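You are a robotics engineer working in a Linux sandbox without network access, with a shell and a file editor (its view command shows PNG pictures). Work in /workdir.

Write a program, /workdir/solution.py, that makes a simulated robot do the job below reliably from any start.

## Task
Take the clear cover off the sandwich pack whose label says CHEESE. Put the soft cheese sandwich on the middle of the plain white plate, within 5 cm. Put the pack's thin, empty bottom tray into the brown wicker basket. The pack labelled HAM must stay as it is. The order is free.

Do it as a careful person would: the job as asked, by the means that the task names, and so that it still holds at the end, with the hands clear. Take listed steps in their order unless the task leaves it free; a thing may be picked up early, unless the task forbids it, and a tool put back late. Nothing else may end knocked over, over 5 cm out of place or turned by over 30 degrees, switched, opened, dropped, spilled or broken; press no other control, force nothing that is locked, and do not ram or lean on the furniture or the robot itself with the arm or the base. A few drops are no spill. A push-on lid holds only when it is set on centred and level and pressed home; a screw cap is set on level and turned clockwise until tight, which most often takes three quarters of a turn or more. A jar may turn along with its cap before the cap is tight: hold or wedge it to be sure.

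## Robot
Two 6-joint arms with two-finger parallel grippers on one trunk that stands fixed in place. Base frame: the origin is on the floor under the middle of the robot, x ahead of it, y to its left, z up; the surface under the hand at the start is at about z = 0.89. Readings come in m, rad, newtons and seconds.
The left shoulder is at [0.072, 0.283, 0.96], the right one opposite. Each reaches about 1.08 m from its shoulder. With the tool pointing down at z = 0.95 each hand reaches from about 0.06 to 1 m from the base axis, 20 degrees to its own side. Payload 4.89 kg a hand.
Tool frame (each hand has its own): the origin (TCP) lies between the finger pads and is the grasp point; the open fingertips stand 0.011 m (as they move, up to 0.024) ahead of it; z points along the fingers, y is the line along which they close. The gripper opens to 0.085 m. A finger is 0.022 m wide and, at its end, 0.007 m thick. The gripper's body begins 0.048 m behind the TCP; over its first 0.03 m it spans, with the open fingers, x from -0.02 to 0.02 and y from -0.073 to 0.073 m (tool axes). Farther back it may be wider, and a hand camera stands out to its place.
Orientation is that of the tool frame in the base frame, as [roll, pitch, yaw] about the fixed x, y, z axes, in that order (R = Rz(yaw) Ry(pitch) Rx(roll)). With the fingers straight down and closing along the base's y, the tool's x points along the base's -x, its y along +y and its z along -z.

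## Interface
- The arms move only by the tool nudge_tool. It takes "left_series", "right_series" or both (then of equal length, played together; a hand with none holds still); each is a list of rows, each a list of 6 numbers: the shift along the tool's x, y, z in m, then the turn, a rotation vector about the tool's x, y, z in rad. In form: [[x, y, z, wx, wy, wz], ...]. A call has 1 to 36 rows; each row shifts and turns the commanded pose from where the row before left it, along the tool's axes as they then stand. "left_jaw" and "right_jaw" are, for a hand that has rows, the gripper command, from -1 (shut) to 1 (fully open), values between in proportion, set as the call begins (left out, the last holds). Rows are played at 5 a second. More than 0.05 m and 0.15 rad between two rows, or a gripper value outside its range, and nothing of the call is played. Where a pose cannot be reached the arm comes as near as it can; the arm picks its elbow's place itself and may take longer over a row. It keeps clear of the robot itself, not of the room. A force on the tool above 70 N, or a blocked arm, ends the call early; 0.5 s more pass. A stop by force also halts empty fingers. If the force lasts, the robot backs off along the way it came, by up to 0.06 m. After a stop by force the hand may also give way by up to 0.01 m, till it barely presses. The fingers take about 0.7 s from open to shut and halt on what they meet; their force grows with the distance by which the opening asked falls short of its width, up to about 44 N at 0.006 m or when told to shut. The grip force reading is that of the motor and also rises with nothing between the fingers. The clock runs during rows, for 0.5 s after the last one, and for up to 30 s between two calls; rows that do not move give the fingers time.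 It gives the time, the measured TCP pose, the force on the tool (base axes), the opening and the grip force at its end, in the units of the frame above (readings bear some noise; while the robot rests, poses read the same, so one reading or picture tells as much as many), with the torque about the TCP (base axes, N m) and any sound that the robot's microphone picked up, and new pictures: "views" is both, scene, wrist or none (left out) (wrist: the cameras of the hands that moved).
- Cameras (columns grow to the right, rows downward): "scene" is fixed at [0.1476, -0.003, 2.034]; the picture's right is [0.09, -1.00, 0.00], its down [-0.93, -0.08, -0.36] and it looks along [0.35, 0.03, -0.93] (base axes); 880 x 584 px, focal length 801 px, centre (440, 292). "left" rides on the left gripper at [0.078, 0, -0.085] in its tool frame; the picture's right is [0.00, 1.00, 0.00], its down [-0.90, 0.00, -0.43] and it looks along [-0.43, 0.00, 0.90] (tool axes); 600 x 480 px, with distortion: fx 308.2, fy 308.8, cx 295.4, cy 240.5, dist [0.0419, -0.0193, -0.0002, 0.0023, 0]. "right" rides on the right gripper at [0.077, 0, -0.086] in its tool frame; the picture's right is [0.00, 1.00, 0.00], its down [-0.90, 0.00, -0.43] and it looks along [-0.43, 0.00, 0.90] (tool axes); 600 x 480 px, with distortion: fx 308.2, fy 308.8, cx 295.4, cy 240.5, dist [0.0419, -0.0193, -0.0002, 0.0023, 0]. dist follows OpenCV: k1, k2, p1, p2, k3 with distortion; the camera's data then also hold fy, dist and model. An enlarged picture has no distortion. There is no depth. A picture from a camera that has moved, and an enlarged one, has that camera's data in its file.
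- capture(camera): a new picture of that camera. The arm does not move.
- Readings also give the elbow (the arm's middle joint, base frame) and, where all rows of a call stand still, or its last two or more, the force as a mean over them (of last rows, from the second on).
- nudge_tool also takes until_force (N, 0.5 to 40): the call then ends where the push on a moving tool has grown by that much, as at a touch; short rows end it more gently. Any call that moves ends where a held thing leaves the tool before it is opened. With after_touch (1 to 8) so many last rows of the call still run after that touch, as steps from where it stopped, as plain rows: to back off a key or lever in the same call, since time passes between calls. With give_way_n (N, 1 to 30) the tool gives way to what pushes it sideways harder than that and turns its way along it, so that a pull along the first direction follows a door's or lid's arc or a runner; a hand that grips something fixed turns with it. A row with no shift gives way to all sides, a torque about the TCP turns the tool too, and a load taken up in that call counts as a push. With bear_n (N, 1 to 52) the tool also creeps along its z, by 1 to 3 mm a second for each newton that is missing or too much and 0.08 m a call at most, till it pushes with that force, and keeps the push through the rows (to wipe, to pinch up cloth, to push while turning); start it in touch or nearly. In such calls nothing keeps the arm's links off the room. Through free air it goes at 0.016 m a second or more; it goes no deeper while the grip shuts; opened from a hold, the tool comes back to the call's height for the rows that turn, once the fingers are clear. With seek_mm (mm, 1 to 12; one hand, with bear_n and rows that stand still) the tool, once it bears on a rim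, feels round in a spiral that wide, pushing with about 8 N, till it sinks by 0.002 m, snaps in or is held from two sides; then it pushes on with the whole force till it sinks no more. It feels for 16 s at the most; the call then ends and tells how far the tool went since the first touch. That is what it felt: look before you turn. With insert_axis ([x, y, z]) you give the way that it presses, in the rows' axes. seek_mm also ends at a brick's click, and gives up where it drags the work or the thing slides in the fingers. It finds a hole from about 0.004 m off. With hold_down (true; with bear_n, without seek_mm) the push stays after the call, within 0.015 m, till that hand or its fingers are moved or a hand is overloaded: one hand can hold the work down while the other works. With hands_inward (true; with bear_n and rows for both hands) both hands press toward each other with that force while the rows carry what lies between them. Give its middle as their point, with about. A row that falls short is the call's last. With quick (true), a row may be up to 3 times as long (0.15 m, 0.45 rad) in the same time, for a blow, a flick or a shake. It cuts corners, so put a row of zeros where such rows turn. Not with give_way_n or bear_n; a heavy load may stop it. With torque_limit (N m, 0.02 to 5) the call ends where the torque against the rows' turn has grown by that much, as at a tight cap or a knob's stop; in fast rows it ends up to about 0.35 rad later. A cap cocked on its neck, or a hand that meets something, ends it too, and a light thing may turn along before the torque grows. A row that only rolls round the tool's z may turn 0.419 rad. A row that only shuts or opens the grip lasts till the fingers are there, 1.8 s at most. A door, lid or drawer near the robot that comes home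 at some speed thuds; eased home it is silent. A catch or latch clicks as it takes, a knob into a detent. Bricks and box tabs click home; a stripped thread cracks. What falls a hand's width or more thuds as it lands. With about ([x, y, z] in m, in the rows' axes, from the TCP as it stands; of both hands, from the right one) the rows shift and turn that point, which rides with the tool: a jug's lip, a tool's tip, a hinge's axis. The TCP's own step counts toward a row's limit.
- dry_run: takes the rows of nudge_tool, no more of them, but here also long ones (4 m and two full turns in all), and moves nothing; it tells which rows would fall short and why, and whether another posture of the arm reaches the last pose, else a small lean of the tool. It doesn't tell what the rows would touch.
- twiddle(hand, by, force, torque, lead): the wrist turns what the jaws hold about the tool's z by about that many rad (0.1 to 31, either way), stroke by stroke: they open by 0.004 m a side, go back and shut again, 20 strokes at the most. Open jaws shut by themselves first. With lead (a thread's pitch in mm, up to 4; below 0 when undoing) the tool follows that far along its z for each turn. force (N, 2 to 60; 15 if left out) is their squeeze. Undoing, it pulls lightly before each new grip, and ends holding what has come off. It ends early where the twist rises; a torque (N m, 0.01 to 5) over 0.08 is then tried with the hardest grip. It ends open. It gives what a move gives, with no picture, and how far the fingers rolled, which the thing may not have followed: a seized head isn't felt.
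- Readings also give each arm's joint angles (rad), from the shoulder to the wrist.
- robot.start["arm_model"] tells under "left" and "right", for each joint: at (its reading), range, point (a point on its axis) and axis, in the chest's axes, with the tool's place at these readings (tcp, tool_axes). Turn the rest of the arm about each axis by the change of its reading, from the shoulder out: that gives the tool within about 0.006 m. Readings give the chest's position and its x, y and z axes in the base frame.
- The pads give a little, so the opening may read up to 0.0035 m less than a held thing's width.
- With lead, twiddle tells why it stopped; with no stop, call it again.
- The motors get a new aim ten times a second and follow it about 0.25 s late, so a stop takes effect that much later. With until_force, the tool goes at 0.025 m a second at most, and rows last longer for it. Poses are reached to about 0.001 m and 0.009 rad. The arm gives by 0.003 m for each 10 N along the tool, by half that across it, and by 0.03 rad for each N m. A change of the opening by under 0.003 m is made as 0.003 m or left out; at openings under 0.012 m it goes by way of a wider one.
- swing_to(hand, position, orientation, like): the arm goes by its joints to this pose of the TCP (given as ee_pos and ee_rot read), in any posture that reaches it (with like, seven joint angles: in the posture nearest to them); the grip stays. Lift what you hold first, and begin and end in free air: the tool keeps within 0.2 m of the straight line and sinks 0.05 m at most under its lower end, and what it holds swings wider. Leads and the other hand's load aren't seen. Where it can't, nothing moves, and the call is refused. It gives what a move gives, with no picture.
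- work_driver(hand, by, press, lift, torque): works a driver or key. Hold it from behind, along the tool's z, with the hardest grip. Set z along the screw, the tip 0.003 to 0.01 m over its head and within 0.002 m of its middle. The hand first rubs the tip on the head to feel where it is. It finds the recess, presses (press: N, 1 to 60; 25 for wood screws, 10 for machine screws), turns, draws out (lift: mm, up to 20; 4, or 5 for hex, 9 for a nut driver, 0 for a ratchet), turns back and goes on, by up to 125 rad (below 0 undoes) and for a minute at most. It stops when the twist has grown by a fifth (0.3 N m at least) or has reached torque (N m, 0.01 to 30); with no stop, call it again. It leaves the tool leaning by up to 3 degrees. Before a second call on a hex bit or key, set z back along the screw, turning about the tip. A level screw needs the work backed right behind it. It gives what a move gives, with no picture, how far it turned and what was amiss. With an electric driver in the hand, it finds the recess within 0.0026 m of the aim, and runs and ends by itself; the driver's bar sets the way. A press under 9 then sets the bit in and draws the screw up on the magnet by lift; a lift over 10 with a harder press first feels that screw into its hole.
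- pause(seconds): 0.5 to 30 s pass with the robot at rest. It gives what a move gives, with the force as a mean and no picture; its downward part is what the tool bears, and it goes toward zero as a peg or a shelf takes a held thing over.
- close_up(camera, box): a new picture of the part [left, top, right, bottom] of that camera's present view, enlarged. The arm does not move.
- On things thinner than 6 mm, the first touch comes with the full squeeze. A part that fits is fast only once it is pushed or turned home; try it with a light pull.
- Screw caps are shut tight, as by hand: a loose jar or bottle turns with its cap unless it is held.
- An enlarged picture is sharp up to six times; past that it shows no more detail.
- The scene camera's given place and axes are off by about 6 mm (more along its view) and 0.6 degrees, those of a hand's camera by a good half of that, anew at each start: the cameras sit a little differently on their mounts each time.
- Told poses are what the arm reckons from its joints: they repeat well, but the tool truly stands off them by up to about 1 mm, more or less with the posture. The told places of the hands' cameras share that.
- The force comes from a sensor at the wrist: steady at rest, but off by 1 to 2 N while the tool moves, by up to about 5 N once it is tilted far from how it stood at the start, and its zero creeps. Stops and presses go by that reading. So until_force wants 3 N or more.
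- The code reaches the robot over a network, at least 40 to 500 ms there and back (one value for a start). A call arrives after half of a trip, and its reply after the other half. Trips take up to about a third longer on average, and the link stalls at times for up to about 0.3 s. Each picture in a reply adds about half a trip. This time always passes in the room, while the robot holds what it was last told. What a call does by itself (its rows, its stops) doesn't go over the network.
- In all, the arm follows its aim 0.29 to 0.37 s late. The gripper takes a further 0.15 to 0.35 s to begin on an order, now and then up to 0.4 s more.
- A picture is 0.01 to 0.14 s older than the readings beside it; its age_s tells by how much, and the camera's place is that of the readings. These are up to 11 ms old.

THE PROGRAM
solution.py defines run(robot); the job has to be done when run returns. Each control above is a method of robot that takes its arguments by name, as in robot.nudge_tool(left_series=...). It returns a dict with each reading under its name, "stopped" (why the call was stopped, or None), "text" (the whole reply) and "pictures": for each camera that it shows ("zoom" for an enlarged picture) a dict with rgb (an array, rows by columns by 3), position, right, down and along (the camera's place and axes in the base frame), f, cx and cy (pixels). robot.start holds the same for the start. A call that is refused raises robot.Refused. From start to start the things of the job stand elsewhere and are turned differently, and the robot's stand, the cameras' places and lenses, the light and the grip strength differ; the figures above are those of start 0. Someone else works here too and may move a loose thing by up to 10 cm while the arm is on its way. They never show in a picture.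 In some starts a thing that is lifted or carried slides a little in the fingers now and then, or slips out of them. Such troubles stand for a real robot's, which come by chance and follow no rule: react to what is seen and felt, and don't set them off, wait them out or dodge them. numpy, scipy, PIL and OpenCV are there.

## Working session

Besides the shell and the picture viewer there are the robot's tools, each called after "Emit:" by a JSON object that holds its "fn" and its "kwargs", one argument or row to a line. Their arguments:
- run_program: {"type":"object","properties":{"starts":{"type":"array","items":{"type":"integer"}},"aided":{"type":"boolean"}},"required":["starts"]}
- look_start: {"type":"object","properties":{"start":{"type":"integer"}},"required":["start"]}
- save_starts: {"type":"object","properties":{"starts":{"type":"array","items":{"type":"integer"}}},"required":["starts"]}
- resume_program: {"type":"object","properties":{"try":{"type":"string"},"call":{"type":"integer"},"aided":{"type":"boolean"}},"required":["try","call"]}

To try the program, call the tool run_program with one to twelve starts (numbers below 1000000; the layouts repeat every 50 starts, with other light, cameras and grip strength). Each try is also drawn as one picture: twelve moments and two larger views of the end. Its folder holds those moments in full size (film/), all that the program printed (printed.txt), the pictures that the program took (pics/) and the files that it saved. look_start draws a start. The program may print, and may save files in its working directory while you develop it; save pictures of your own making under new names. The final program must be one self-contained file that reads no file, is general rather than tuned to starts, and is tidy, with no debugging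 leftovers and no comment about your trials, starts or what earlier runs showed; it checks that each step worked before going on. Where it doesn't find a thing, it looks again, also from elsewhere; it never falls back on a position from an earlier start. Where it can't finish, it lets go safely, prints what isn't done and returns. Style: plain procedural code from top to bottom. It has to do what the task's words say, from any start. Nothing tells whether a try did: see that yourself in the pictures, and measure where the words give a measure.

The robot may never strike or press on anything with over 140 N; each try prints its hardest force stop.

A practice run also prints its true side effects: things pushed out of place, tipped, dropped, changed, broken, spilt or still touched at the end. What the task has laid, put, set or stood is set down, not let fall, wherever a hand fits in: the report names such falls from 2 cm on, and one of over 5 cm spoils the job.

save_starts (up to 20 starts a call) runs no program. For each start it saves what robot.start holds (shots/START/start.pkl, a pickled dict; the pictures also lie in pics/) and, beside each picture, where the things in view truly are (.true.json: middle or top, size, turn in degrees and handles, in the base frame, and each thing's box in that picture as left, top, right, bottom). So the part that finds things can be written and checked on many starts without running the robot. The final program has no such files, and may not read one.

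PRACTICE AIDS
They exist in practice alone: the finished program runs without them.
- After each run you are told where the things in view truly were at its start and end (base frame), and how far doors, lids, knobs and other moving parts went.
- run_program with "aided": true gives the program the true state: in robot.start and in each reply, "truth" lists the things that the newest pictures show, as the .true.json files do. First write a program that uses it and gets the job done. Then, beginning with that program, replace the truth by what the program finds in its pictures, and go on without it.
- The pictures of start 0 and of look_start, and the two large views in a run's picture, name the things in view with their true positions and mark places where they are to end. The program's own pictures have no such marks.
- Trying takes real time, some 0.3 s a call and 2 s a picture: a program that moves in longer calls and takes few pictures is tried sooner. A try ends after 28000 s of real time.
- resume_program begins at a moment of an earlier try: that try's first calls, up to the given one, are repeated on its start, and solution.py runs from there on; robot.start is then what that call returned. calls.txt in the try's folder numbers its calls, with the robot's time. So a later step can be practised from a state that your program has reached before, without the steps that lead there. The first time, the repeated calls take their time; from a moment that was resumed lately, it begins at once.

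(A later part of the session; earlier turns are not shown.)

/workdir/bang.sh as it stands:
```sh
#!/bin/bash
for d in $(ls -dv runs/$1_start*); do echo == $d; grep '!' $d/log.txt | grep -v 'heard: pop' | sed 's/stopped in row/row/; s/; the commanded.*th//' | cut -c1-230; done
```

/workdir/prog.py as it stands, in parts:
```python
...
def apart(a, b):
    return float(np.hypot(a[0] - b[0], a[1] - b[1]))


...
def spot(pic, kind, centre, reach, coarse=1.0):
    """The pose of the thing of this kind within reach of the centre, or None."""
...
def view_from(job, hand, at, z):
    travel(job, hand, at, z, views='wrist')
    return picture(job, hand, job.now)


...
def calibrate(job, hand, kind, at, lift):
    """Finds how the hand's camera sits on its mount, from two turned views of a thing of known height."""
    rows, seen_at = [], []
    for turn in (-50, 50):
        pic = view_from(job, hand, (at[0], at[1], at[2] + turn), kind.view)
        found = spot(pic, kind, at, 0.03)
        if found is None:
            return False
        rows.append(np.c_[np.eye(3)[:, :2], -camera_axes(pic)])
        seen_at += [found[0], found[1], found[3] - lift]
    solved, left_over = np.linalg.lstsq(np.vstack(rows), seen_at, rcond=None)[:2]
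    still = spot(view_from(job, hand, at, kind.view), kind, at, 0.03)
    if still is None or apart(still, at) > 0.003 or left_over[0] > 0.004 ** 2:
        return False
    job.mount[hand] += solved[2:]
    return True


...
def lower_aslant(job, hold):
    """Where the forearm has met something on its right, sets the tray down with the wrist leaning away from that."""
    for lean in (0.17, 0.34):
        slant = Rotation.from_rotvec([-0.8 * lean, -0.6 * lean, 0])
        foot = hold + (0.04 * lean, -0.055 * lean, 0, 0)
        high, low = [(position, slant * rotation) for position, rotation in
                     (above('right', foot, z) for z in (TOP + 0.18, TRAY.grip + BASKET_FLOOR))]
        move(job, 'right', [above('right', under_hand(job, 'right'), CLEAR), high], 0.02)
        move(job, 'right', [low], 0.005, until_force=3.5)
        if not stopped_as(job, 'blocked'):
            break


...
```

```bash
cd /workdir; for d in $(ls -d runs/0[3-5]*); do [ -f $d/log.txt ] || continue; if grep -q "xdrop\|_DROP\|forced" $d/solution.py; then continue; fi; echo $d; done > /tmp/nat.txt; wc -l /tmp/nat.txt; for d in $(cat /tmp/nat.txt); do grep -H "left the tool\|MOVED\|thud" $d/log.txt | sed 's/runs.//; s/.log.txt//; s/stopped in row/row/; s/; the commanded.*th//' | cut -c1-210; done
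```

```text
153 /tmp/nat.txt
030_start10: 71  164.5 ! move<carry<put_tray_in_basket L [0.4199, 0.3496, 1.1495] 0.085 0.0 R [0.5437, -0.1025, 1.0462] 0.064 0.0 row 13 (right hand): the held thing left the toolud
030_start10: 87  202.5 ! move<lower<lower_tray_into_basket<put_tray_in_basket L [0.4199, 0.3497, 1.1495] 0.085 0.0 R [0.7367, -0.4348, 0.9712] 0.064 0.1 row 10 (right hand): the held thing left the tool
030_start13: 70  192.8 ! move<carry<put_tray_in_basket L [0.4192, 0.3501, 1.148] 0.0851 0.0 R [0.5828, -0.116, 1.0467] 0.0636 0.0 row 14 (right hand): the held thing left the toolud
030_start20: 70  193.1 ! move<carry<put_tray_in_basket L [0.4197, 0.3489, 1.1491] 0.0847 0.1 R [0.6363, -0.486, 1.0699] 0.0636 0.0 row 25 (right hand): the held thing left the toolud
030_start3: 66  165.5 ! move<travel<view_from<close_in L [0.9879, 0.6299, 1.1009] 0.0848 0.0 R [0.4198, -0.3498, 1.1503] 0.0851 0.1  heard: thud
031_start11:  3  179.9 ! move<carry L [0.4201, 0.3496, 1.1503] 0.0849 0.0 R [0.492, -0.1461, 0.9198] 0.0596 0.0 row 16 (right hand): the held thing left the tool
036_start19: 71  184.6 ! move<carry<put_tray_in_basket L [0.3808, 0.4801, 1.1509] 0.085 0.0 R [0.816, -0.4085, 1.0689] 0.0632 0.1 row 20 (right hand): the held thing left the tool
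036_start22: 70  188.6 ! move<carry<put_tray_in_basket L [0.3802, 0.4807, 1.1489] 0.0847 0.0 R [0.5943, -0.287, 1.0469] 0.0636 0.0 row 15 (right hand): the held thing left the toolud
037_start24: 71  181.3 ! move<carry<put_tray_in_basket L [0.3794, 0.4791, 1.1515] 0.0853 0.1 R [0.4952, -0.3011, 1.0018] 0.0636 0.0 row 10 (right hand): the held thing left the tool
037_start24: 81  203.6 ! move<carry<put_tray_in_basket L [0.3792, 0.4791, 1.1515] 0.0853 0.0 R [0.6401, -0.328, 1.0504] 0.0636 0.0 row 11 (right hand): the held thing left the toolud
037_start28: 71  172.2 ! move<carry<put_tray_in_basket L [0.381, 0.4794, 1.1507] 0.0846 0.0 R [0.4931, -0.2624, 0.9334] 0.0644 0.1 row 7 (right hand): the held thing left the toole
037_start28: 81  193.9 ! move<carry<put_tray_in_basket L [0.3808, 0.4796, 1.1508] 0.0846 0.0 R [0.601, -0.2957, 1.0495] 0.0644 0.0 row 10 (right hand): the held thing left the toolud
038_start52: 70  189.3 ! move<carry<put_tray_in_basket L [0.3801, 0.4795, 1.1504] 0.0851 0.0 R [0.4934, -0.305, 0.9644] 0.0639 0.2 row 9 (right hand): the held thing left the toole
038_start60: 71  176.7 ! move<carry<put_tray_in_basket L [0.3805, 0.4803, 1.1499] 0.0851 0.0 R [0.6703, -0.4033, 1.0608] 0.0644 0.1 row 18 (right hand): the held thing left the tool
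038_start60: 78  188.6 ! MOVED wicker basket [0.737, -0.435, 0.939] 65.0 [0.797, -0.481, 0.939] 66.0
039_start60:  1  188.1 ! MOVED wicker basket [0.737, -0.435, 0.939] 65.0 [0.797, -0.481, 0.939] 66.0
040_start36:164  365.6 ! move<carry<put_tray_in_basket L [0.3795, 0.4794, 1.1487] 0.0852 0.0 R [0.6805, -0.2768, 1.0583] 0.0784 0.0  heard: thud
043_start36: 80  180.9 ! MOVED wicker basket [0.745, -0.316, 0.939] 54.0 [0.792, -0.277, 0.939] 54.0
043_start39: 80  183.3 ! MOVED wicker basket [0.678, -0.399, 0.939] 22.0 [0.665, -0.467, 0.939] 21.0
043_start39: 97  214.5 ! move<carry<carry<put_tray_in_basket L [0.3791, 0.4789, 1.1495] 0.0852 0.2 R [0.6359, -0.2323, 0.9954] 0.0636 0.0 row 6 (right hand): the held thing left the toole
044_start17:  9   23.0 ! MOVED wicker basket [0.645, -0.317, 0.939] 30.0 [0.585, -0.313, 0.939] 30.0
044_start17: 10   25.4 ! MOVED wicker basket [0.585, -0.313, 0.939] 30.0 [0.58, -0.313, 0.939] 30.0
046_start3:  9   28.2 ! MOVED wicker basket [0.617, -0.365, 0.939] 55.0 [0.654, -0.295, 0.939] 55.0
046_start5: 92  237.2 ! set_jaws<squeeze_gently<grasp<put_sandwich_on_plate L [0.6135, 0.0726, 0.9369] 0.0471 2.8 R [0.3801, -0.4787, 1.1514] 0.0851 0.1 row 2 (left hand): the held thing left the toole 
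047_start101: 69  175.8 ! move<carry<put_tray_in_basket L [0.3808, 0.4805, 1.1492] 0.0853 0.0 R [0.7365, -0.3555, 1.0671] 0.0634 0.1 row 23 (right hand): the held thing left the toolud
047_start102: 72  193.6 ! move<lower<lower_tray_into_basket<put_tray_in_basket L [0.3786, 0.4788, 1.1491] 0.0849 0.1 R [0.7098, -0.4291, 0.9579] 0.0627 0.1 row 13 (right hand): the held thing left the tool
047_start106: 75  205.7 ! move<lower<lower_tray_into_basket<put_tray_in_basket L [0.3794, 0.4785, 1.1502] 0.0853 0.0 R [0.7397, -0.5594, 0.988] 0.0628 0.0 row 7 (right hand): the held thing left the toole
047_start111: 54  151.2 ! set_jaws<squeeze_gently<grasp<put_sandwich_on_plate L [0.4288, -0.0502, 0.9335] 0.0533 0.1 R [0.3811, -0.48, 1.15] 0.0853 0.1 row 2 (left hand): the held thing left the toole 
048_start102: 71  187.6 ! move<carry<put_tray_in_basket L [0.3784, 0.4794, 1.1483] 0.0852 0.0 R [0.6258, -0.383, 1.0605] 0.0645 0.1 row 20 (right hand): the held thing left the tool
048_start102: 90  241.0 ! move<carry<put_tray_in_basket L [0.3784, 0.4795, 1.1483] 0.0852 0.1 R [0.7659, -0.4053, 1.0683] 0.0633 0.1 row 15 (right hand): the held thing left the tool
050_start124: 73  187.4 ! move<carry<lower_tray_into_basket<put_tray_in_basket L [0.3805, 0.4796, 1.1501] 0.0848 0.1 R [0.8828, -0.3195, 1.0195] 0.0627 0.1 row 3 (right hand): the held thing left the toole
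050_start129: 70  176.7 ! move<carry<put_tray_in_basket L [0.3809, 0.4799, 1.1487] 0.0853 0.0 R [0.8147, -0.2447, 1.0701] 0.0645 0.0 row 23 (right hand): the held thing left the tool
052_start184: 72  177.4 ! move<carry<lower_tray_into_basket<put_tray_in_basket L [0.3795, 0.4794, 1.1503] 0.0851 0.0 R [0.7317, -0.254, 1.0192] 0.0634 0.1 row 3 (right hand): the held thing left the toole
```

```bash
cd /workdir; grep -H "Not done\|nowhere" runs/03[6-9]*/printed.txt runs/0[45]*/printed.txt | cut -c1-200; cat xdrop.py mkd.sh; for d in runs/04[0-4]*; do echo $d $(tail -1 $d/printed.txt | cut -c1-40) $(grep -h "^_WHERE\|^_DROP\|^_PLAN" $d/solution.py | head -1 | cut -c1-100); done
```

```text
runs/036_start4/printed.txt:Not done: take the cover off the CHEESE pack; put the sandwich on the plate; put the tray into the basket.
runs/036_start7/printed.txt:The basket is nowhere to be seen.
runs/036_start7/printed.txt:Not done: take the cover off the CHEESE pack; put the sandwich on the plate; put the tray into the basket.
runs/040_start34/printed.txt:Not done: put the tray into the basket.
runs/040_start35/printed.txt:The tray is nowhere to be seen.
runs/040_start35/printed.txt:Not done: put the tray into the basket.
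runs/040_start36/printed.txt:Not done: put the tray into the basket.
runs/043_start33/printed.txt:Not done: put the tray into the basket.
runs/043_start38/printed.txt:The tray is nowhere to be seen.
runs/043_start38/printed.txt:Not done: put the tray into the basket.
runs/044_start0/printed.txt:The plate is nowhere to be seen.
runs/044_start0/printed.txt:Not done: put the sandwich on the plate; put the tray into the basket.
runs/044_start12/printed.txt:The plate is nowhere to be seen.
runs/044_start12/printed.txt:Not done: put the sandwich on the plate; put the tray into the basket.
runs/044_start14/printed.txt:The plate is nowhere to be seen.
runs/044_start14/printed.txt:Not done: put the sandwich on the plate; put the tray into the basket.
runs/044_start16/printed.txt:The cover is nowhere to be seen.
runs/044_start16/printed.txt:Not done: take the cover off the CHEESE pack; put the sandwich on the plate; put the tray into the basket.
runs/044_start17/printed.txt:Not done: put the sandwich on the plate; put the tray into the basket.
runs/044_start21/printed.txt:Not done: put the sandwich on the plate; put the tray into the basket.
runs/044_start3/printed.txt:The cover is nowhere to be seen.
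runs/044_start3/printed.txt:The cover is nowhere to be seen.
runs/044_start3/printed.txt:Not done: take the cover off the CHEESE pack; put the sandwich on the plate; put the tray into the basket.
runs/044_start5/printed.txt:The cover is nowhere to be seen.
runs/044_start5/printed.txt:Not done: take the cover off the CHEESE pack; put the sandwich on the plate; put the tray into the basket.
runs/044_start9/printed.txt:Not done: take the cover off the CHEESE pack; put the sandwich on the plate; put the tray into the basket.
runs/046_start16/printed.txt:The sandwich is nowhere to be seen.
runs/046_start16/printed.txt:Not done: put the sandwich on the plate; put the tray into the basket.

# test harness: lets go on purpose during some carries, to practise the recovery
_carry = carry
_PLAN = PLAN
_RNG = []
def _truth(job, names):
    r = job.robot.capture(camera='scene')
    return [(t['name'], t['centre'], t.get('yaw'), t.get('tilt')) for t in r.get('truth', []) if t['name'] in names and t['centre'][1] < 0.37]
def carry(job, hand, stops, **options):
    who = sys._getframe(1).f_code.co_name
    if not _RNG: _RNG.append(np.random.default_rng(int(job.robot.start['pictures']['scene']['rgb'].sum()) % 100003 + SEED))
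    if not _PLAN.get(who) or len(stops) < 2:
        return _carry(job, hand, stops, **options)
    lo, hi = _PLAN[who].pop(0)
    way = [np.r_[under_hand(job, hand)[:3], job.now[hand + '_ee_pos'][2]]] + [np.r_[at[:3], z] for at, z in stops]
    fine = np.vstack([np.linspace(a, b, max(int(np.linalg.norm((a - b)[[0, 1, 3]]) / 0.002), 1), endpoint=False) for a, b in zip(way, way[1:])])
    leg = np.concatenate([[k] * max(int(np.linalg.norm((a - b)[[0, 1, 3]]) / 0.002), 1) for k, (a, b) in enumerate(zip(way, way[1:]))])
    u = _RNG[0].uniform(lo, hi)
    if who == 'put_tray_in_basket':
        back = (job.at['tray'][:2] - way[0][:2]) @ heading(way[0][2])
        i = int(np.argmax(distance_to(BASKET, job.at['basket'], np.array([ahead(q, back) for q in fine])) < u))
    elif who == 'put_sandwich_on_plate':
        i = int(np.argmax(distance_to(PLATE, job.at['plate'], fine) < u))
    else:
        i = int(u * (len(fine) - 1))
    f = lambda q: (np.r_[q[:3], 0], q[3])
    if not _carry(job, hand, stops[:leg[i]] + [f(fine[i])]): return False
    j = min(i + 20, len(fine) - 1)
    gap = min(job.now[hand + '_finger_gap'] + 0.008, OPEN)
    move(job, hand, [above(hand, *f(fine[j]))], 0.035, **{hand + '_jaw': gap / OPEN * 2 - 1})
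    job.now = job.robot.pause(seconds=1.0)
    _say('! DROP', who, round(u, 3), fine[i], _truth(job, dict(put_tray_in_basket=('sandwich pack', 'wicker basket'), put_sandwich_on_plate=('cheese sandwich', 'side plate')).get(who, ('sandwich pack cover', 'cheese sandwich'))))
    return False
#!/bin/bash
(cat prog.py dev.py; echo "PLAN = $1"; echo "SEED = ${2:-0}"; cat xdrop.py) > solution.py; python -m py_compile solution.py
runs/040_start33 The job is done. _PLAN = PLAN
runs/040_start34 Not done: put the tray into the basket. _PLAN = PLAN
runs/040_start35 Not done: put the tray into the basket. _PLAN = PLAN
runs/040_start36 Not done: put the tray into the basket. _PLAN = PLAN
runs/041_start60 [0.5008, -0.1199, 1.0999] [-1.564, 0.0,
runs/042_start24 The job is done.
runs/042_start28 The job is done.
runs/042_start36 The job is done.
runs/042_start52 The job is done.
runs/042_start60 The job is done.
runs/042_start8 The job is done.
runs/043_start1 The job is done. _PLAN = PLAN
runs/043_start33 Not done: put the tray into the basket. _PLAN = PLAN
runs/043_start34 The job is done. _PLAN = PLAN
runs/043_start35 The job is done. _PLAN = PLAN
runs/043_start36 The job is done. _PLAN = PLAN
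runs/043_start37 The job is done. _PLAN = PLAN
runs/043_start38 Not done: put the tray into the basket. _PLAN = PLAN
runs/043_start39 The job is done. _PLAN = PLAN
runs/044_start0 Not done: put the sandwich on the plate; _PLAN = PLAN
runs/044_start12 Not done: put the sandwich on the plate; _PLAN = PLAN
runs/044_start14 Not done: put the sandwich on the plate; _PLAN = PLAN
runs/044_start15 The job is done. _PLAN = PLAN
runs/044_start16 Not done: take the cover off the CHEESE _PLAN = PLAN
runs/044_start17 Not done: put the sandwich on the plate; _PLAN = PLAN
runs/044_start21 Not done: put the sandwich on the plate; _PLAN = PLAN
runs/044_start3 Not done: take the cover off the CHEESE _PLAN = PLAN
runs/044_start5 Not done: take the cover off the CHEESE _PLAN = PLAN
runs/044_start9 Not done: take the cover off the CHEESE _PLAN = PLAN
```

```bash
cd /workdir; ./mkd.sh "dict(put_tray_in_basket=[(0.01,0.06)])" 3; grep -h DROP runs/043_start3[38]/log.txt | cut -c1-330; grep -h DROP runs/040*/log.txt | cut -c1-330
```

```text
 72  159.9 ! DROP put_tray_in_basket 0.033 [ 0.5001 -0.2035  6.068   1.0572] [('sandwich pack', [0.55, -0.157, 0.895], 124.0, 180), ('wicker basket', [0.651, -0.307, 0.939], 12.0, 0)]
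 73  202.1 ! DROP put_tray_in_basket 0.026 [  0.6442  -0.3302 -15.1647   1.0548] [('sandwich pack', [0.639, -0.317, 0.894], -120.0, 0), ('wicker basket', [0.869, -0.378, 0.939], 150.0, 0)]
 90  239.8 ! DROP put_tray_in_basket 0.053 [  0.7327  -0.3664 -30.7527   1.0467] [('sandwich pack', [0.682, -0.322, 0.946], -120.0, 41), ('wicker basket', [0.869, -0.378, 0.939], 150.0, 0)]
 72  159.3 ! DROP put_tray_in_basket 0.017 [ 0.5318 -0.2181  4.321   1.0508] [('sandwich pack', [0.528, -0.155, 0.895], 120.0, 180), ('wicker basket', [0.651, -0.307, 0.939], 12.0, 0)]
 94  202.3 ! DROP put_tray_in_basket 0.048 [ 0.5067 -0.1917 24.2755  1.048 ] [('sandwich pack', [0.469, -0.104, 0.895], -80.0, 0), ('wicker basket', [0.651, -0.307, 0.939], 12.0, 0)]
108  226.8 ! DROP put_tray_in_basket -0.008 [ 0.5446 -0.241  10.6245  1.0541] [('sandwich pack', [0.625, -0.328, 0.9], 120.0, 180), ('wicker basket', [0.651, -0.307, 0.939], 12.0, 0)]
 73  180.3 ! DROP put_tray_in_basket 0.038 [ 0.5939 -0.2576 33.7893  1.0536] [('sandwich pack', [0.6, -0.232, 0.894], -19.0, 0), ('wicker basket', [0.714, -0.313, 0.939], 74.0, 0)]
140  354.7 ! DROP put_tray_in_basket 0.018 [ 0.6114 -0.2644 72.1186  1.0539] [('sandwich pack', [0.55, -0.234, 0.894], 163.0, 180), ('wicker basket', [0.714, -0.313, 0.939], 74.0, 0)]
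 74  206.7 ! DROP put_tray_in_basket 0.006 [ 0.5777 -0.2939  4.3172  1.0515] [('sandwich pack', [0.595, -0.298, 0.992], -84.0, 0), ('wicker basket', [0.727, -0.344, 0.939], 11.0, 0)]
119  272.4 ! DROP put_tray_in_basket 0.062 [ 0.597  -0.2589 27.5799  1.055 ] [('sandwich pack', [0.64, -0.236, 0.894], -34.0, 0), ('wicker basket', [0.745, -0.316, 0.939], 54.0, 0)]
141  320.0 ! DROP put_tray_in_basket 0.042 [ 0.6188 -0.2608 44.256   1.0541] [('sandwich pack', [0.598, -0.242, 0.894], 147.0, 180), ('wicker basket', [0.745, -0.316, 0.939], 54.0, 0)]
166  367.1 ! DROP put_tray_in_basket 0.022 [ 0.647  -0.2566 56.5229  1.0533] [('sandwich pack', [0.613, -0.23, 0.894], -37.0, 0), ('wicker basket', [0.745, -0.316, 0.939], 54.0, 0)]
```

Emit:
{"fn": "run_program", "kwargs": {
  "starts": [0,2,4,9,12,15,22,25,27,30],
  "aided": true
}}

```text
start 0: the program ran to its end; ended at 208 s after 91 calls; force stops 0; side effects: none; picture: runs/053_start0/film.png
truly, at the start (base frame, m): sandwich pack middle [0.57, -0.05, 0.894], turned -90.0 degrees; cheese sandwich middle [0.569, -0.051, 0.915]; side plate middle [0.449, 0.275, 0.9], turned 121.0 degrees; wicker basket middle [0.713, -0.303, 0.939], turned -23.0 degrees; sandwich pack cover middle [0.566, -0.05, 0.939], turned -90.0 degrees; sandwich pack cover middle [0.706, 0.535, 0.939], turned -96.0 degrees; ham sandwich middle [0.71, 0.535, 0.916]
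truly, at the end (base frame, m): sandwich pack middle [0.714, -0.302, 0.9], turned -112.0 degrees; cheese sandwich middle [0.452, 0.274, 0.918]; side plate middle [0.449, 0.275, 0.9], turned 121.0 degrees; wicker basket middle [0.713, -0.303, 0.939], turned -23.0 degrees; fork middle [0.527, -0.691, 0.907], turned -37.0 degrees; fork middle [0.508, -0.715, 0.903], turned -34.0 degrees; spotted plate middle [0.5, -0.75, 0.899], turned -90.0 degrees; sandwich pack cover middle [0.706, 0.535, 0.939], turned -96.0 degrees; ham sandwich middle [0.71, 0.535, 0.916]; microwave door middle [0.675, -0.752, 1.043], turned to 0.0 degrees (shut 0.0, open 98.0); mug middle [0.67, 0.665, 0.937], turned -140.0 degrees; sandwich pack middle [0.71, 0.535, 0.894], turned -96.0 degrees
truly, parts that move: microwave door turns from 0 (shut) to 98 (open) degrees: 0 at the start, 0 to 0 on the way, 0 at the end; top drawer slides from 0 (shut) to 380 (open) mm: 0 at the start, 0 to 0 on the way, 0 at the end
The job is done.

start 2: the program ran to its end; ended at 227 s after 102 calls; force stops 0; side effects: none; picture: runs/053_start2/film.png
truly, at the start (base frame, m): sandwich pack middle [0.62, -0.1, 0.894], turned -90.0 degrees; cheese sandwich middle [0.619, -0.1, 0.915]; side plate middle [0.604, 0.155, 0.9], turned 3.0 degrees; wicker basket middle [0.765, -0.407, 0.939], turned 22.0 degrees; sandwich pack cover middle [0.616, -0.1, 0.939], turned -90.0 degrees
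truly, at the end (base frame, m): sandwich pack middle [0.767, -0.408, 0.9], turned 112.0 degrees; cheese sandwich middle [0.606, 0.154, 0.918]; side plate middle [0.604, 0.155, 0.9], turned 3.0 degrees; wicker basket middle [0.765, -0.407, 0.939], turned 22.0 degrees; fork middle [0.577, -0.741, 0.907], turned -37.0 degrees; fork middle [0.559, -0.765, 0.903], turned -34.0 degrees; mug middle [0.72, 0.615, 0.937], turned -140.0 degrees; sandwich pack cover middle [0.756, 0.485, 0.939], turned -96.0 degrees; spotted plate middle [0.55, -0.8, 0.899], turned -90.0 degrees; ham sandwich middle [0.76, 0.485, 0.916]
truly, parts that move: microwave door turns from 0 (shut) to 98 (open) degrees: 0 at the start, 0 to 0 on the way, 0 at the end
The job is done.

start 4: the program ran to its end; ended at 209 s after 92 calls; force stops 0; side effects: none; picture: runs/053_start4/film.png
truly, at the start (base frame, m): sandwich pack middle [0.67, -0.05, 0.894], turned -90.0 degrees; cheese sandwich middle [0.669, -0.051, 0.915]; side plate middle [0.56, 0.4, 0.9], turned -121.0 degrees; wicker basket middle [0.781, -0.329, 0.939], turned 168.0 degrees; sandwich pack cover middle [0.666, -0.05, 0.939], turned -90.0 degrees
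truly, at the end (base frame, m): sandwich pack middle [0.782, -0.329, 0.9], turned -102.0 degrees; cheese sandwich middle [0.563, 0.399, 0.918]; side plate middle [0.56, 0.4, 0.9], turned -121.0 degrees; wicker basket middle [0.781, -0.329, 0.939], turned 168.0 degrees; fork middle [0.627, -0.691, 0.907], turned -37.0 degrees; fork middle [0.608, -0.715, 0.903], turned -34.0 degrees; spotted plate middle [0.6, -0.75, 0.899], turned -90.0 degrees
truly, parts that move: microwave door turns from 0 (shut) to 98 (open) degrees: 0 at the start, 0 to 0 on the way, 0 at the end; top drawer slides from 0 (shut) to 380 (open) mm: 0 at the start, 0 to 0 on the way, 0 at the end
The job is done.

start 9: the program ran to its end; ended at 204 s after 79 calls; force stops 0; side effects: none; picture: runs/053_start9/film.png
truly, at the start (base frame, m): sandwich pack middle [0.62, -0.15, 0.894], turned -90.0 degrees; cheese sandwich middle [0.619, -0.151, 0.915]; side plate middle [0.723, 0.174, 0.9], turned 169.0 degrees; wicker basket middle [0.799, -0.409, 0.939], turned 56.0 degrees; sandwich pack cover middle [0.616, -0.15, 0.939], turned -90.0 degrees
truly, at the end (base frame, m): sandwich pack middle [0.787, -0.427, 0.9], turned 180.0 degrees; cheese sandwich middle [0.726, 0.174, 0.918]; side plate middle [0.723, 0.174, 0.9], turned 169.0 degrees; wicker basket middle [0.799, -0.409, 0.939], turned 56.0 degrees; mug middle [0.72, 0.565, 0.937], turned -140.0 degrees; sandwich pack cover middle [0.756, 0.435, 0.939], turned -96.0 degrees; fork middle [0.577, -0.791, 0.907], turned -37.0 degrees; ham sandwich middle [0.76, 0.435, 0.916]
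truly, parts that move: microwave door turns from 0 (shut) to 98 (open) degrees: 0 at the start, 0 to 0 on the way, 0 at the end; top drawer slides from 0 (shut) to 380 (open) mm: 0 at the start, 0 to 0 on the way, 0 at the end
The job is done.

start 12: the program ran to its end; ended at 262 s after 105 calls; force stops 0; side effects: none; picture: runs/053_start12/film.png
truly, at the start (base frame, m): sandwich pack middle [0.57, -0.15, 0.894], turned -90.0 degrees; cheese sandwich middle [0.569, -0.15, 0.915]; side plate middle [0.486, 0.082, 0.9], turned -166.0 degrees; wicker basket middle [0.659, -0.364, 0.939], turned 118.0 degrees; sandwich pack cover middle [0.566, -0.15, 0.939], turned -90.0 degrees
truly, at the end (base frame, m): sandwich pack middle [0.676, -0.38, 0.9], turned -160.0 degrees; cheese sandwich middle [0.49, 0.08, 0.918]; side plate middle [0.486, 0.082, 0.9], turned -166.0 degrees; wicker basket middle [0.677, -0.38, 0.939], turned 110.0 degrees; mug middle [0.67, 0.565, 0.937], turned -140.0 degrees; sandwich pack cover middle [0.706, 0.435, 0.939], turned -96.0 degrees; ham sandwich middle [0.71, 0.435, 0.916]; fork middle [0.527, -0.791, 0.907], turned -37.0 degrees; sandwich pack middle [0.71, 0.435, 0.894], turned -96.0 degrees; fork middle [0.509, -0.815, 0.903], turned -34.0 degrees
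The job is done.

start 15: the program ran to its end; ended at 211 s after 91 calls; force stops 0; side effects: none; picture: runs/053_start15/film.png
truly, at the start (base frame, m): sandwich pack middle [0.62, -0.1, 0.894], turned -90.0 degrees; cheese sandwich middle [0.619, -0.1, 0.915]; side plate middle [0.755, 0.093, 0.9], turned -106.0 degrees; wicker basket middle [0.775, -0.369, 0.939], turned -67.0 degrees; sandwich pack cover middle [0.616, -0.1, 0.939], turned -90.0 degrees
truly, at the end (base frame, m): sandwich pack middle [0.776, -0.373, 0.9], turned -156.0 degrees; cheese sandwich middle [0.759, 0.093, 0.918]; side plate middle [0.755, 0.093, 0.9], turned -106.0 degrees; wicker basket middle [0.775, -0.369, 0.939], turned -67.0 degrees; fork middle [0.577, -0.741, 0.907], turned -37.0 degrees; fork middle [0.559, -0.765, 0.903], turned -34.0 degrees; mug middle [0.72, 0.615, 0.937], turned -140.0 degrees; sandwich pack cover middle [0.756, 0.485, 0.939], turned -96.0 degrees; spotted plate middle [0.55, -0.8, 0.899], turned -90.0 degrees; ham sandwich middle [0.76, 0.485, 0.916]
truly, parts that move: microwave door turns from 0 (shut) to 98 (open) degrees: 0 at the start, 0 to 0 on the way, 0 at the end
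The job is done.

start 22: the program ran to its end; ended at 278 s after 102 calls; force stops 0; side effects: none; picture: runs/053_start22/film.png
truly, at the start (base frame, m): sandwich pack middle [0.62, -0.1, 0.894], turned -90.0 degrees; cheese sandwich middle [0.619, -0.101, 0.915]; side plate middle [0.487, 0.173, 0.9], turned -86.0 degrees; wicker basket middle [0.864, -0.341, 0.939], turned -178.0 degrees; sandwich pack cover middle [0.616, -0.1, 0.939], turned -90.0 degrees
truly, at the end (base frame, m): sandwich pack middle [0.863, -0.341, 0.9], turned 91.0 degrees; cheese sandwich middle [0.49, 0.171, 0.918]; side plate middle [0.487, 0.173, 0.9], turned -86.0 degrees; wicker basket middle [0.864, -0.341, 0.939], turned -178.0 degrees; fork middle [0.577, -0.741, 0.907], turned -37.0 degrees; fork middle [0.558, -0.765, 0.903], turned -34.0 degrees; mug middle [0.72, 0.615, 0.937], turned -140.0 degrees; sandwich pack cover middle [0.756, 0.485, 0.939], turned -96.0 degrees; spotted plate middle [0.55, -0.8, 0.899], turned -90.0 degrees; ham sandwich middle [0.76, 0.485, 0.916]
The job is done.

start 25: the program ran to its end; ended at 228 s after 92 calls; force stops 0; side effects: none; picture: runs/053_start25/film.png
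truly, at the start (base frame, m): sandwich pack middle [0.67, -0.1, 0.894], turned -90.0 degrees; cheese sandwich middle [0.669, -0.101, 0.915]; side plate middle [0.689, 0.154, 0.9], turned -14.0 degrees; wicker basket middle [0.861, -0.413, 0.939], turned -106.0 degrees; sandwich pack cover middle [0.666, -0.1, 0.939], turned -90.0 degrees
truly, at the end (base frame, m): sandwich pack middle [0.86, -0.414, 0.9], turned -16.0 degrees; cheese sandwich middle [0.692, 0.154, 0.918]; side plate middle [0.689, 0.154, 0.9], turned -14.0 degrees; wicker basket middle [0.861, -0.413, 0.939], turned -106.0 degrees; fork middle [0.627, -0.741, 0.907], turned -37.0 degrees; fork middle [0.608, -0.765, 0.903], turned -34.0 degrees
truly, parts that move: microwave door turns from 0 (shut) to 98 (open) degrees: 0 at the start, 0 to 0 on the way, 0 at the end
The job is done.

start 27: the program ran to its end; ended at 223 s after 92 calls; force stops 0; side effects: none; picture: runs/053_start27/film.png
truly, at the start (base frame, m): sandwich pack middle [0.57, -0.05, 0.894], turned -90.0 degrees; cheese sandwich middle [0.569, -0.051, 0.915]; side plate middle [0.584, 0.24, 0.9], turned 132.0 degrees; wicker basket middle [0.685, -0.271, 0.939], turned 128.0 degrees; sandwich pack cover middle [0.706, 0.535, 0.939], turned -96.0 degrees; ham sandwich middle [0.71, 0.535, 0.916]; sandwich pack middle [0.71, 0.535, 0.894], turned -96.0 degrees; mug middle [0.67, 0.665, 0.937], turned -140.0 degrees; sandwich pack cover middle [0.566, -0.05, 0.939], turned -90.0 degrees; tumbler middle [0.87, 0.51, 0.936], turned -90.0 degrees; still water bottle middle [0.85, 0.63, 0.996], turned -90.0 degrees
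truly, at the end (base frame, m): 
truly, parts that move: microwave door turns from 0 (shut) to 98 (open) degrees: 0 at the start, 0 to 0 on the way, 0 at the end
The job is done.

start 30: the program ran to its end; ended at 261 s after 97 calls; force stops 0; side effects: none; picture: runs/053_start30/film.png
truly, at the start (base frame, m): sandwich pack middle [0.62, -0.1, 0.894], turned -90.0 degrees; cheese sandwich middle [0.619, -0.101, 0.915]; side plate middle [0.673, 0.198, 0.9], turned -142.0 degrees; wicker basket middle [0.671, -0.377, 0.939], turned -178.0 degrees; sandwich pack cover middle [0.616, -0.1, 0.939], turned -90.0 degrees
truly, at the end (base frame, m): sandwich pack middle [0.67, -0.377, 0.9], turned 92.0 degrees; cheese sandwich middle [0.677, 0.196, 0.918]; side plate middle [0.673, 0.198, 0.9], turned -142.0 degrees; wicker basket middle [0.671, -0.377, 0.939], turned -178.0 degrees; fork middle [0.577, -0.741, 0.907], turned -37.0 degrees; fork middle [0.558, -0.765, 0.903], turned -34.0 degrees; mug middle [0.72, 0.615, 0.937], turned -140.0 degrees; sandwich pack cover middle [0.756, 0.485, 0.939], turned -96.0 degrees; spotted plate middle [0.55, -0.8, 0.899], turned -90.0 degrees; ham sandwich middle [0.76, 0.485, 0.916]
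truly, parts that move: microwave door turns from 0 (shut) to 98 (open) degrees: 0 at the start, 0 to 0 on the way, 0 at the end
The job is done.
```

```bash
cd /workdir; ./bang.sh 053 | sed 's/L \[[^]]*\] [0-9.]* [0-9.-]* //' | cut -c1-200; grep -c push_tray_free runs/053*/log.txt
```

```text
== runs/053_start0
 73  170.3 ! DROP put_tray_in_basket 0.031 [ 0.4961 -0.2432 -8.5668  1.0524] [('sandwich pack', [0.509, -0.245, 0.894], -112.0, 0), ('wicker basket', [0.713, -0.303, 0.939], -23.0, 0)]
== runs/053_start2
 84  189.4 ! DROP put_tray_in_basket 0.04 [ 0.5328 -0.3473  7.7131  1.0509] [('sandwich pack', [0.566, -0.305, 0.894], 121.0, 180), ('wicker basket', [0.765, -0.407, 0.939], 22.0, 0)]
== runs/053_start4
 74  171.3 ! DROP put_tray_in_basket 0.052 [ 0.5487 -0.2412 -4.1322  1.049 ] [('sandwich pack', [0.576, -0.241, 0.894], -102.0, 0), ('wicker basket', [0.781, -0.329, 0.939], 168.0, 0)]
== runs/053_start9
 73  189.8 ! DROP put_tray_in_basket 0.011 [  0.6819  -0.3191 -81.5045   1.0598] [('sandwich pack', [0.787, -0.427, 0.9], 180.0, 0), ('wicker basket', [0.799, -0.409, 0.939], 56.0, 0)]
== runs/053_start12
 73  175.9 ! DROP put_tray_in_basket 0.012 [  0.4814  -0.232  -33.4266   1.0562] [('sandwich pack', [0.52, -0.193, 0.895], -99.0, 1), ('wicker basket', [0.659, -0.364, 0.939], 118.0, 0)]
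 83  198.1 ! lower  False 
 87  218.3 ! MOVED wicker basket [0.661, -0.366, 0.939] 117.0 [0.677, -0.38, 0.939] 110.0
== runs/053_start15
 73  173.2 ! DROP put_tray_in_basket 0.048 [  0.545   -0.3026 -24.3431   1.0512] [('sandwich pack', [0.583, -0.35, 0.894], -128.0, 0), ('wicker basket', [0.775, -0.369, 0.939], -67.0, 0)]
== runs/053_start22
 75  199.8 ! DROP put_tray_in_basket 0.033 [ 0.6366 -0.306   1.0957  1.0569] [('sandwich pack', [0.736, -0.171, 0.894], 148.0, 180), ('wicker basket', [0.864, -0.341, 0.939], -178.0, 0)]
== runs/053_start25
 74  178.1 ! DROP put_tray_in_basket 0.045 [  0.7013  -0.3162 -61.6172   1.0575] [('sandwich pack', [0.668, -0.43, 0.894], 165.0, 0), ('wicker basket', [0.861, -0.413, 0.939], -106.0, 0)]
== runs/053_start27
 74  180.1 ! DROP put_tray_in_basket 0.055 [ 0.4241 -0.2175 -9.2555  1.0457] [('sandwich pack', [0.459, -0.315, 0.894], 6.0, 180), ('wicker basket', [0.685, -0.271, 0.939], 128.0, 0)]
== runs/053_start30
 71  189.7 ! DROP put_tray_in_basket 0.026 [ 0.5136 -0.2634  1.3565  1.0572] [('sandwich pack', [0.574, -0.198, 0.895], 113.0, 180), ('wicker basket', [0.671, -0.377, 0.939], -178.0, 0)]
runs/053_start0/log.txt:0
runs/053_start12/log.txt:11
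runs/053_start15/log.txt:0
runs/053_start2/log.txt:0
runs/053_start22/log.txt:7
runs/053_start25/log.txt:0
runs/053_start27/log.txt:0
runs/053_start30/log.txt:7
runs/053_start4/log.txt:0
runs/053_start9/log.txt:0
```

View /workdir/runs/053_start27/film.png

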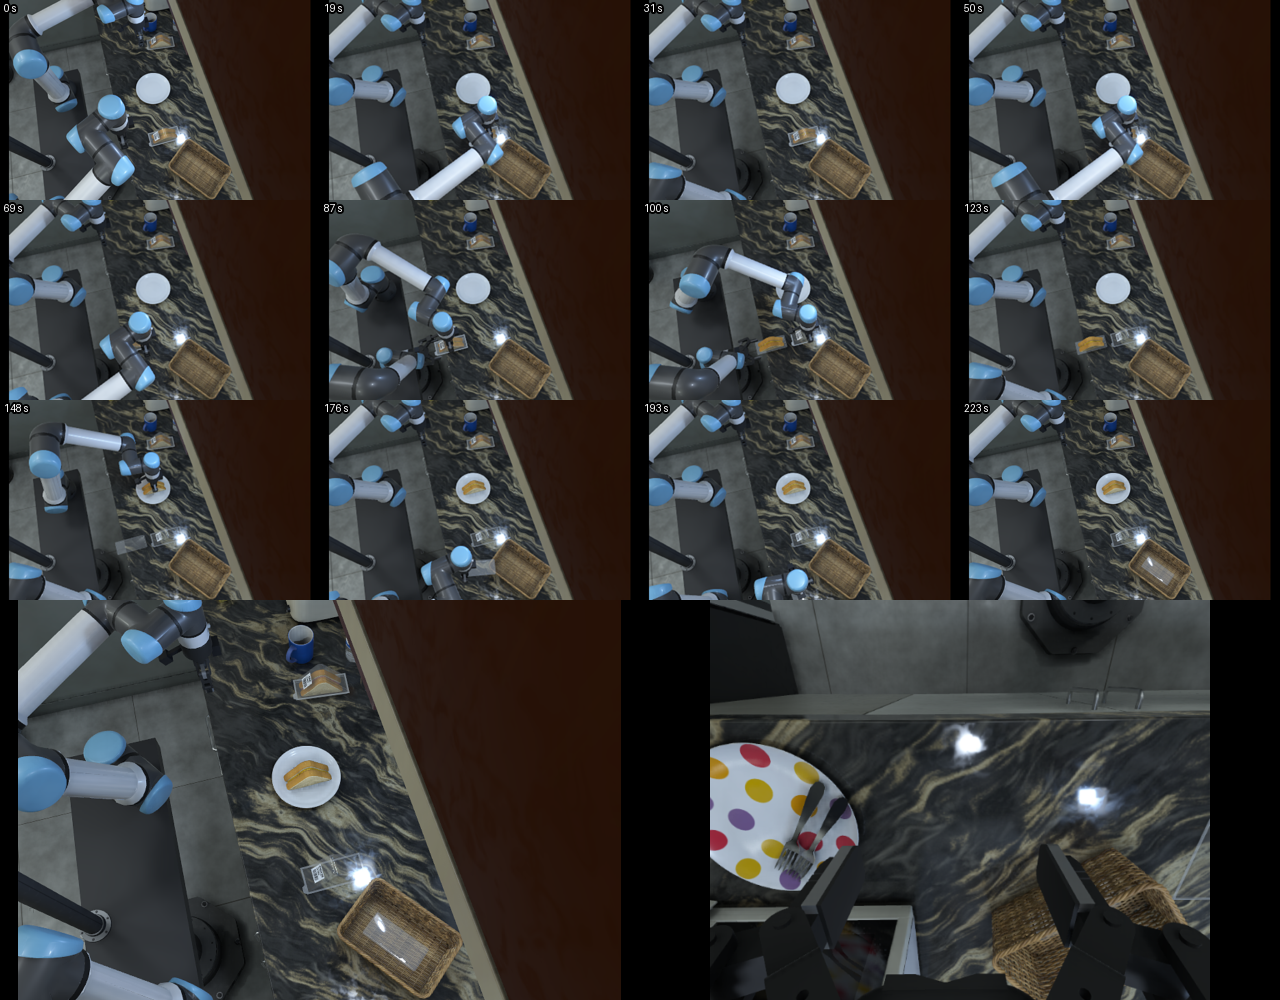

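```bash
cd /workdir; python3 - <<'E'
s=open('prog.py').read()
def rep(a,b):
    global s
    assert s.count(a)==1,(s.count(a),a)
    s=s.replace(a,b)
rep('''    solved, left_over = np.linalg.lstsq(np.vstack(rows), seen_at, rcond=None)[:2]
    still = spot(view_from(job, hand, at, kind.view), kind, at, 0.03)
    if still is None or apart(still, at) > 0.003 or left_over[0] > 0.004 ** 2:
        return False
''','''    solved, left_over, rank, _ = np.linalg.lstsq(np.vstack(rows), seen_at, rcond=None)
    still = spot(view_from(job, hand, at, kind.view), kind, at, 0.03)
    if still is None or apart(still, at) > 0.003 or rank < 5 or left_over[0] > 0.004 ** 2:
        return False
''')
rep('''        foot = hold + (0.04 * lean, -0.055 * lean, 0, 0)
''','''        foot = hold + (0.04 * lean, -0.055 * lean, 0, 0)    # keeps the hand's body between the basket's walls
''')
open('prog.py','w').write(s)
E
awk 'length>120' prog.py; python3 -m pyflakes prog.py 2>&1 | head; python3 -m pycodestyle --max-line-length=122 prog.py 2>&1 | head; grep -n "open(\|pickle\|truth\|TODO\|print(" prog.py; cp prog.py solution.py; python3 -c "import solution"; md5sum solution.py
```

```text
    """The middle and the turn of the flange of a cover that lies on the open pack at any slant, and how well it fits."""
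    """Places where a thing may be: where it was last, then wherever it is sighted round there or, at first, anywhere."""
python3.13: No module named pyflakes
python3.13: No module named pycodestyle
551:    print(f'The {kind.name} is nowhere to be seen.')
596:    print('No pack labelled CHEESE is to be seen.')
608:    print("The counter's edge is not to be seen.")
1030:        print('The robot refused a call:', refusal)
1032:    print('Not done: ' + '; '.join(to_do) + '.' if to_do else 'The job is done.')
17ffcba7eb976e6fd7c2032472d22609  solution.py
```

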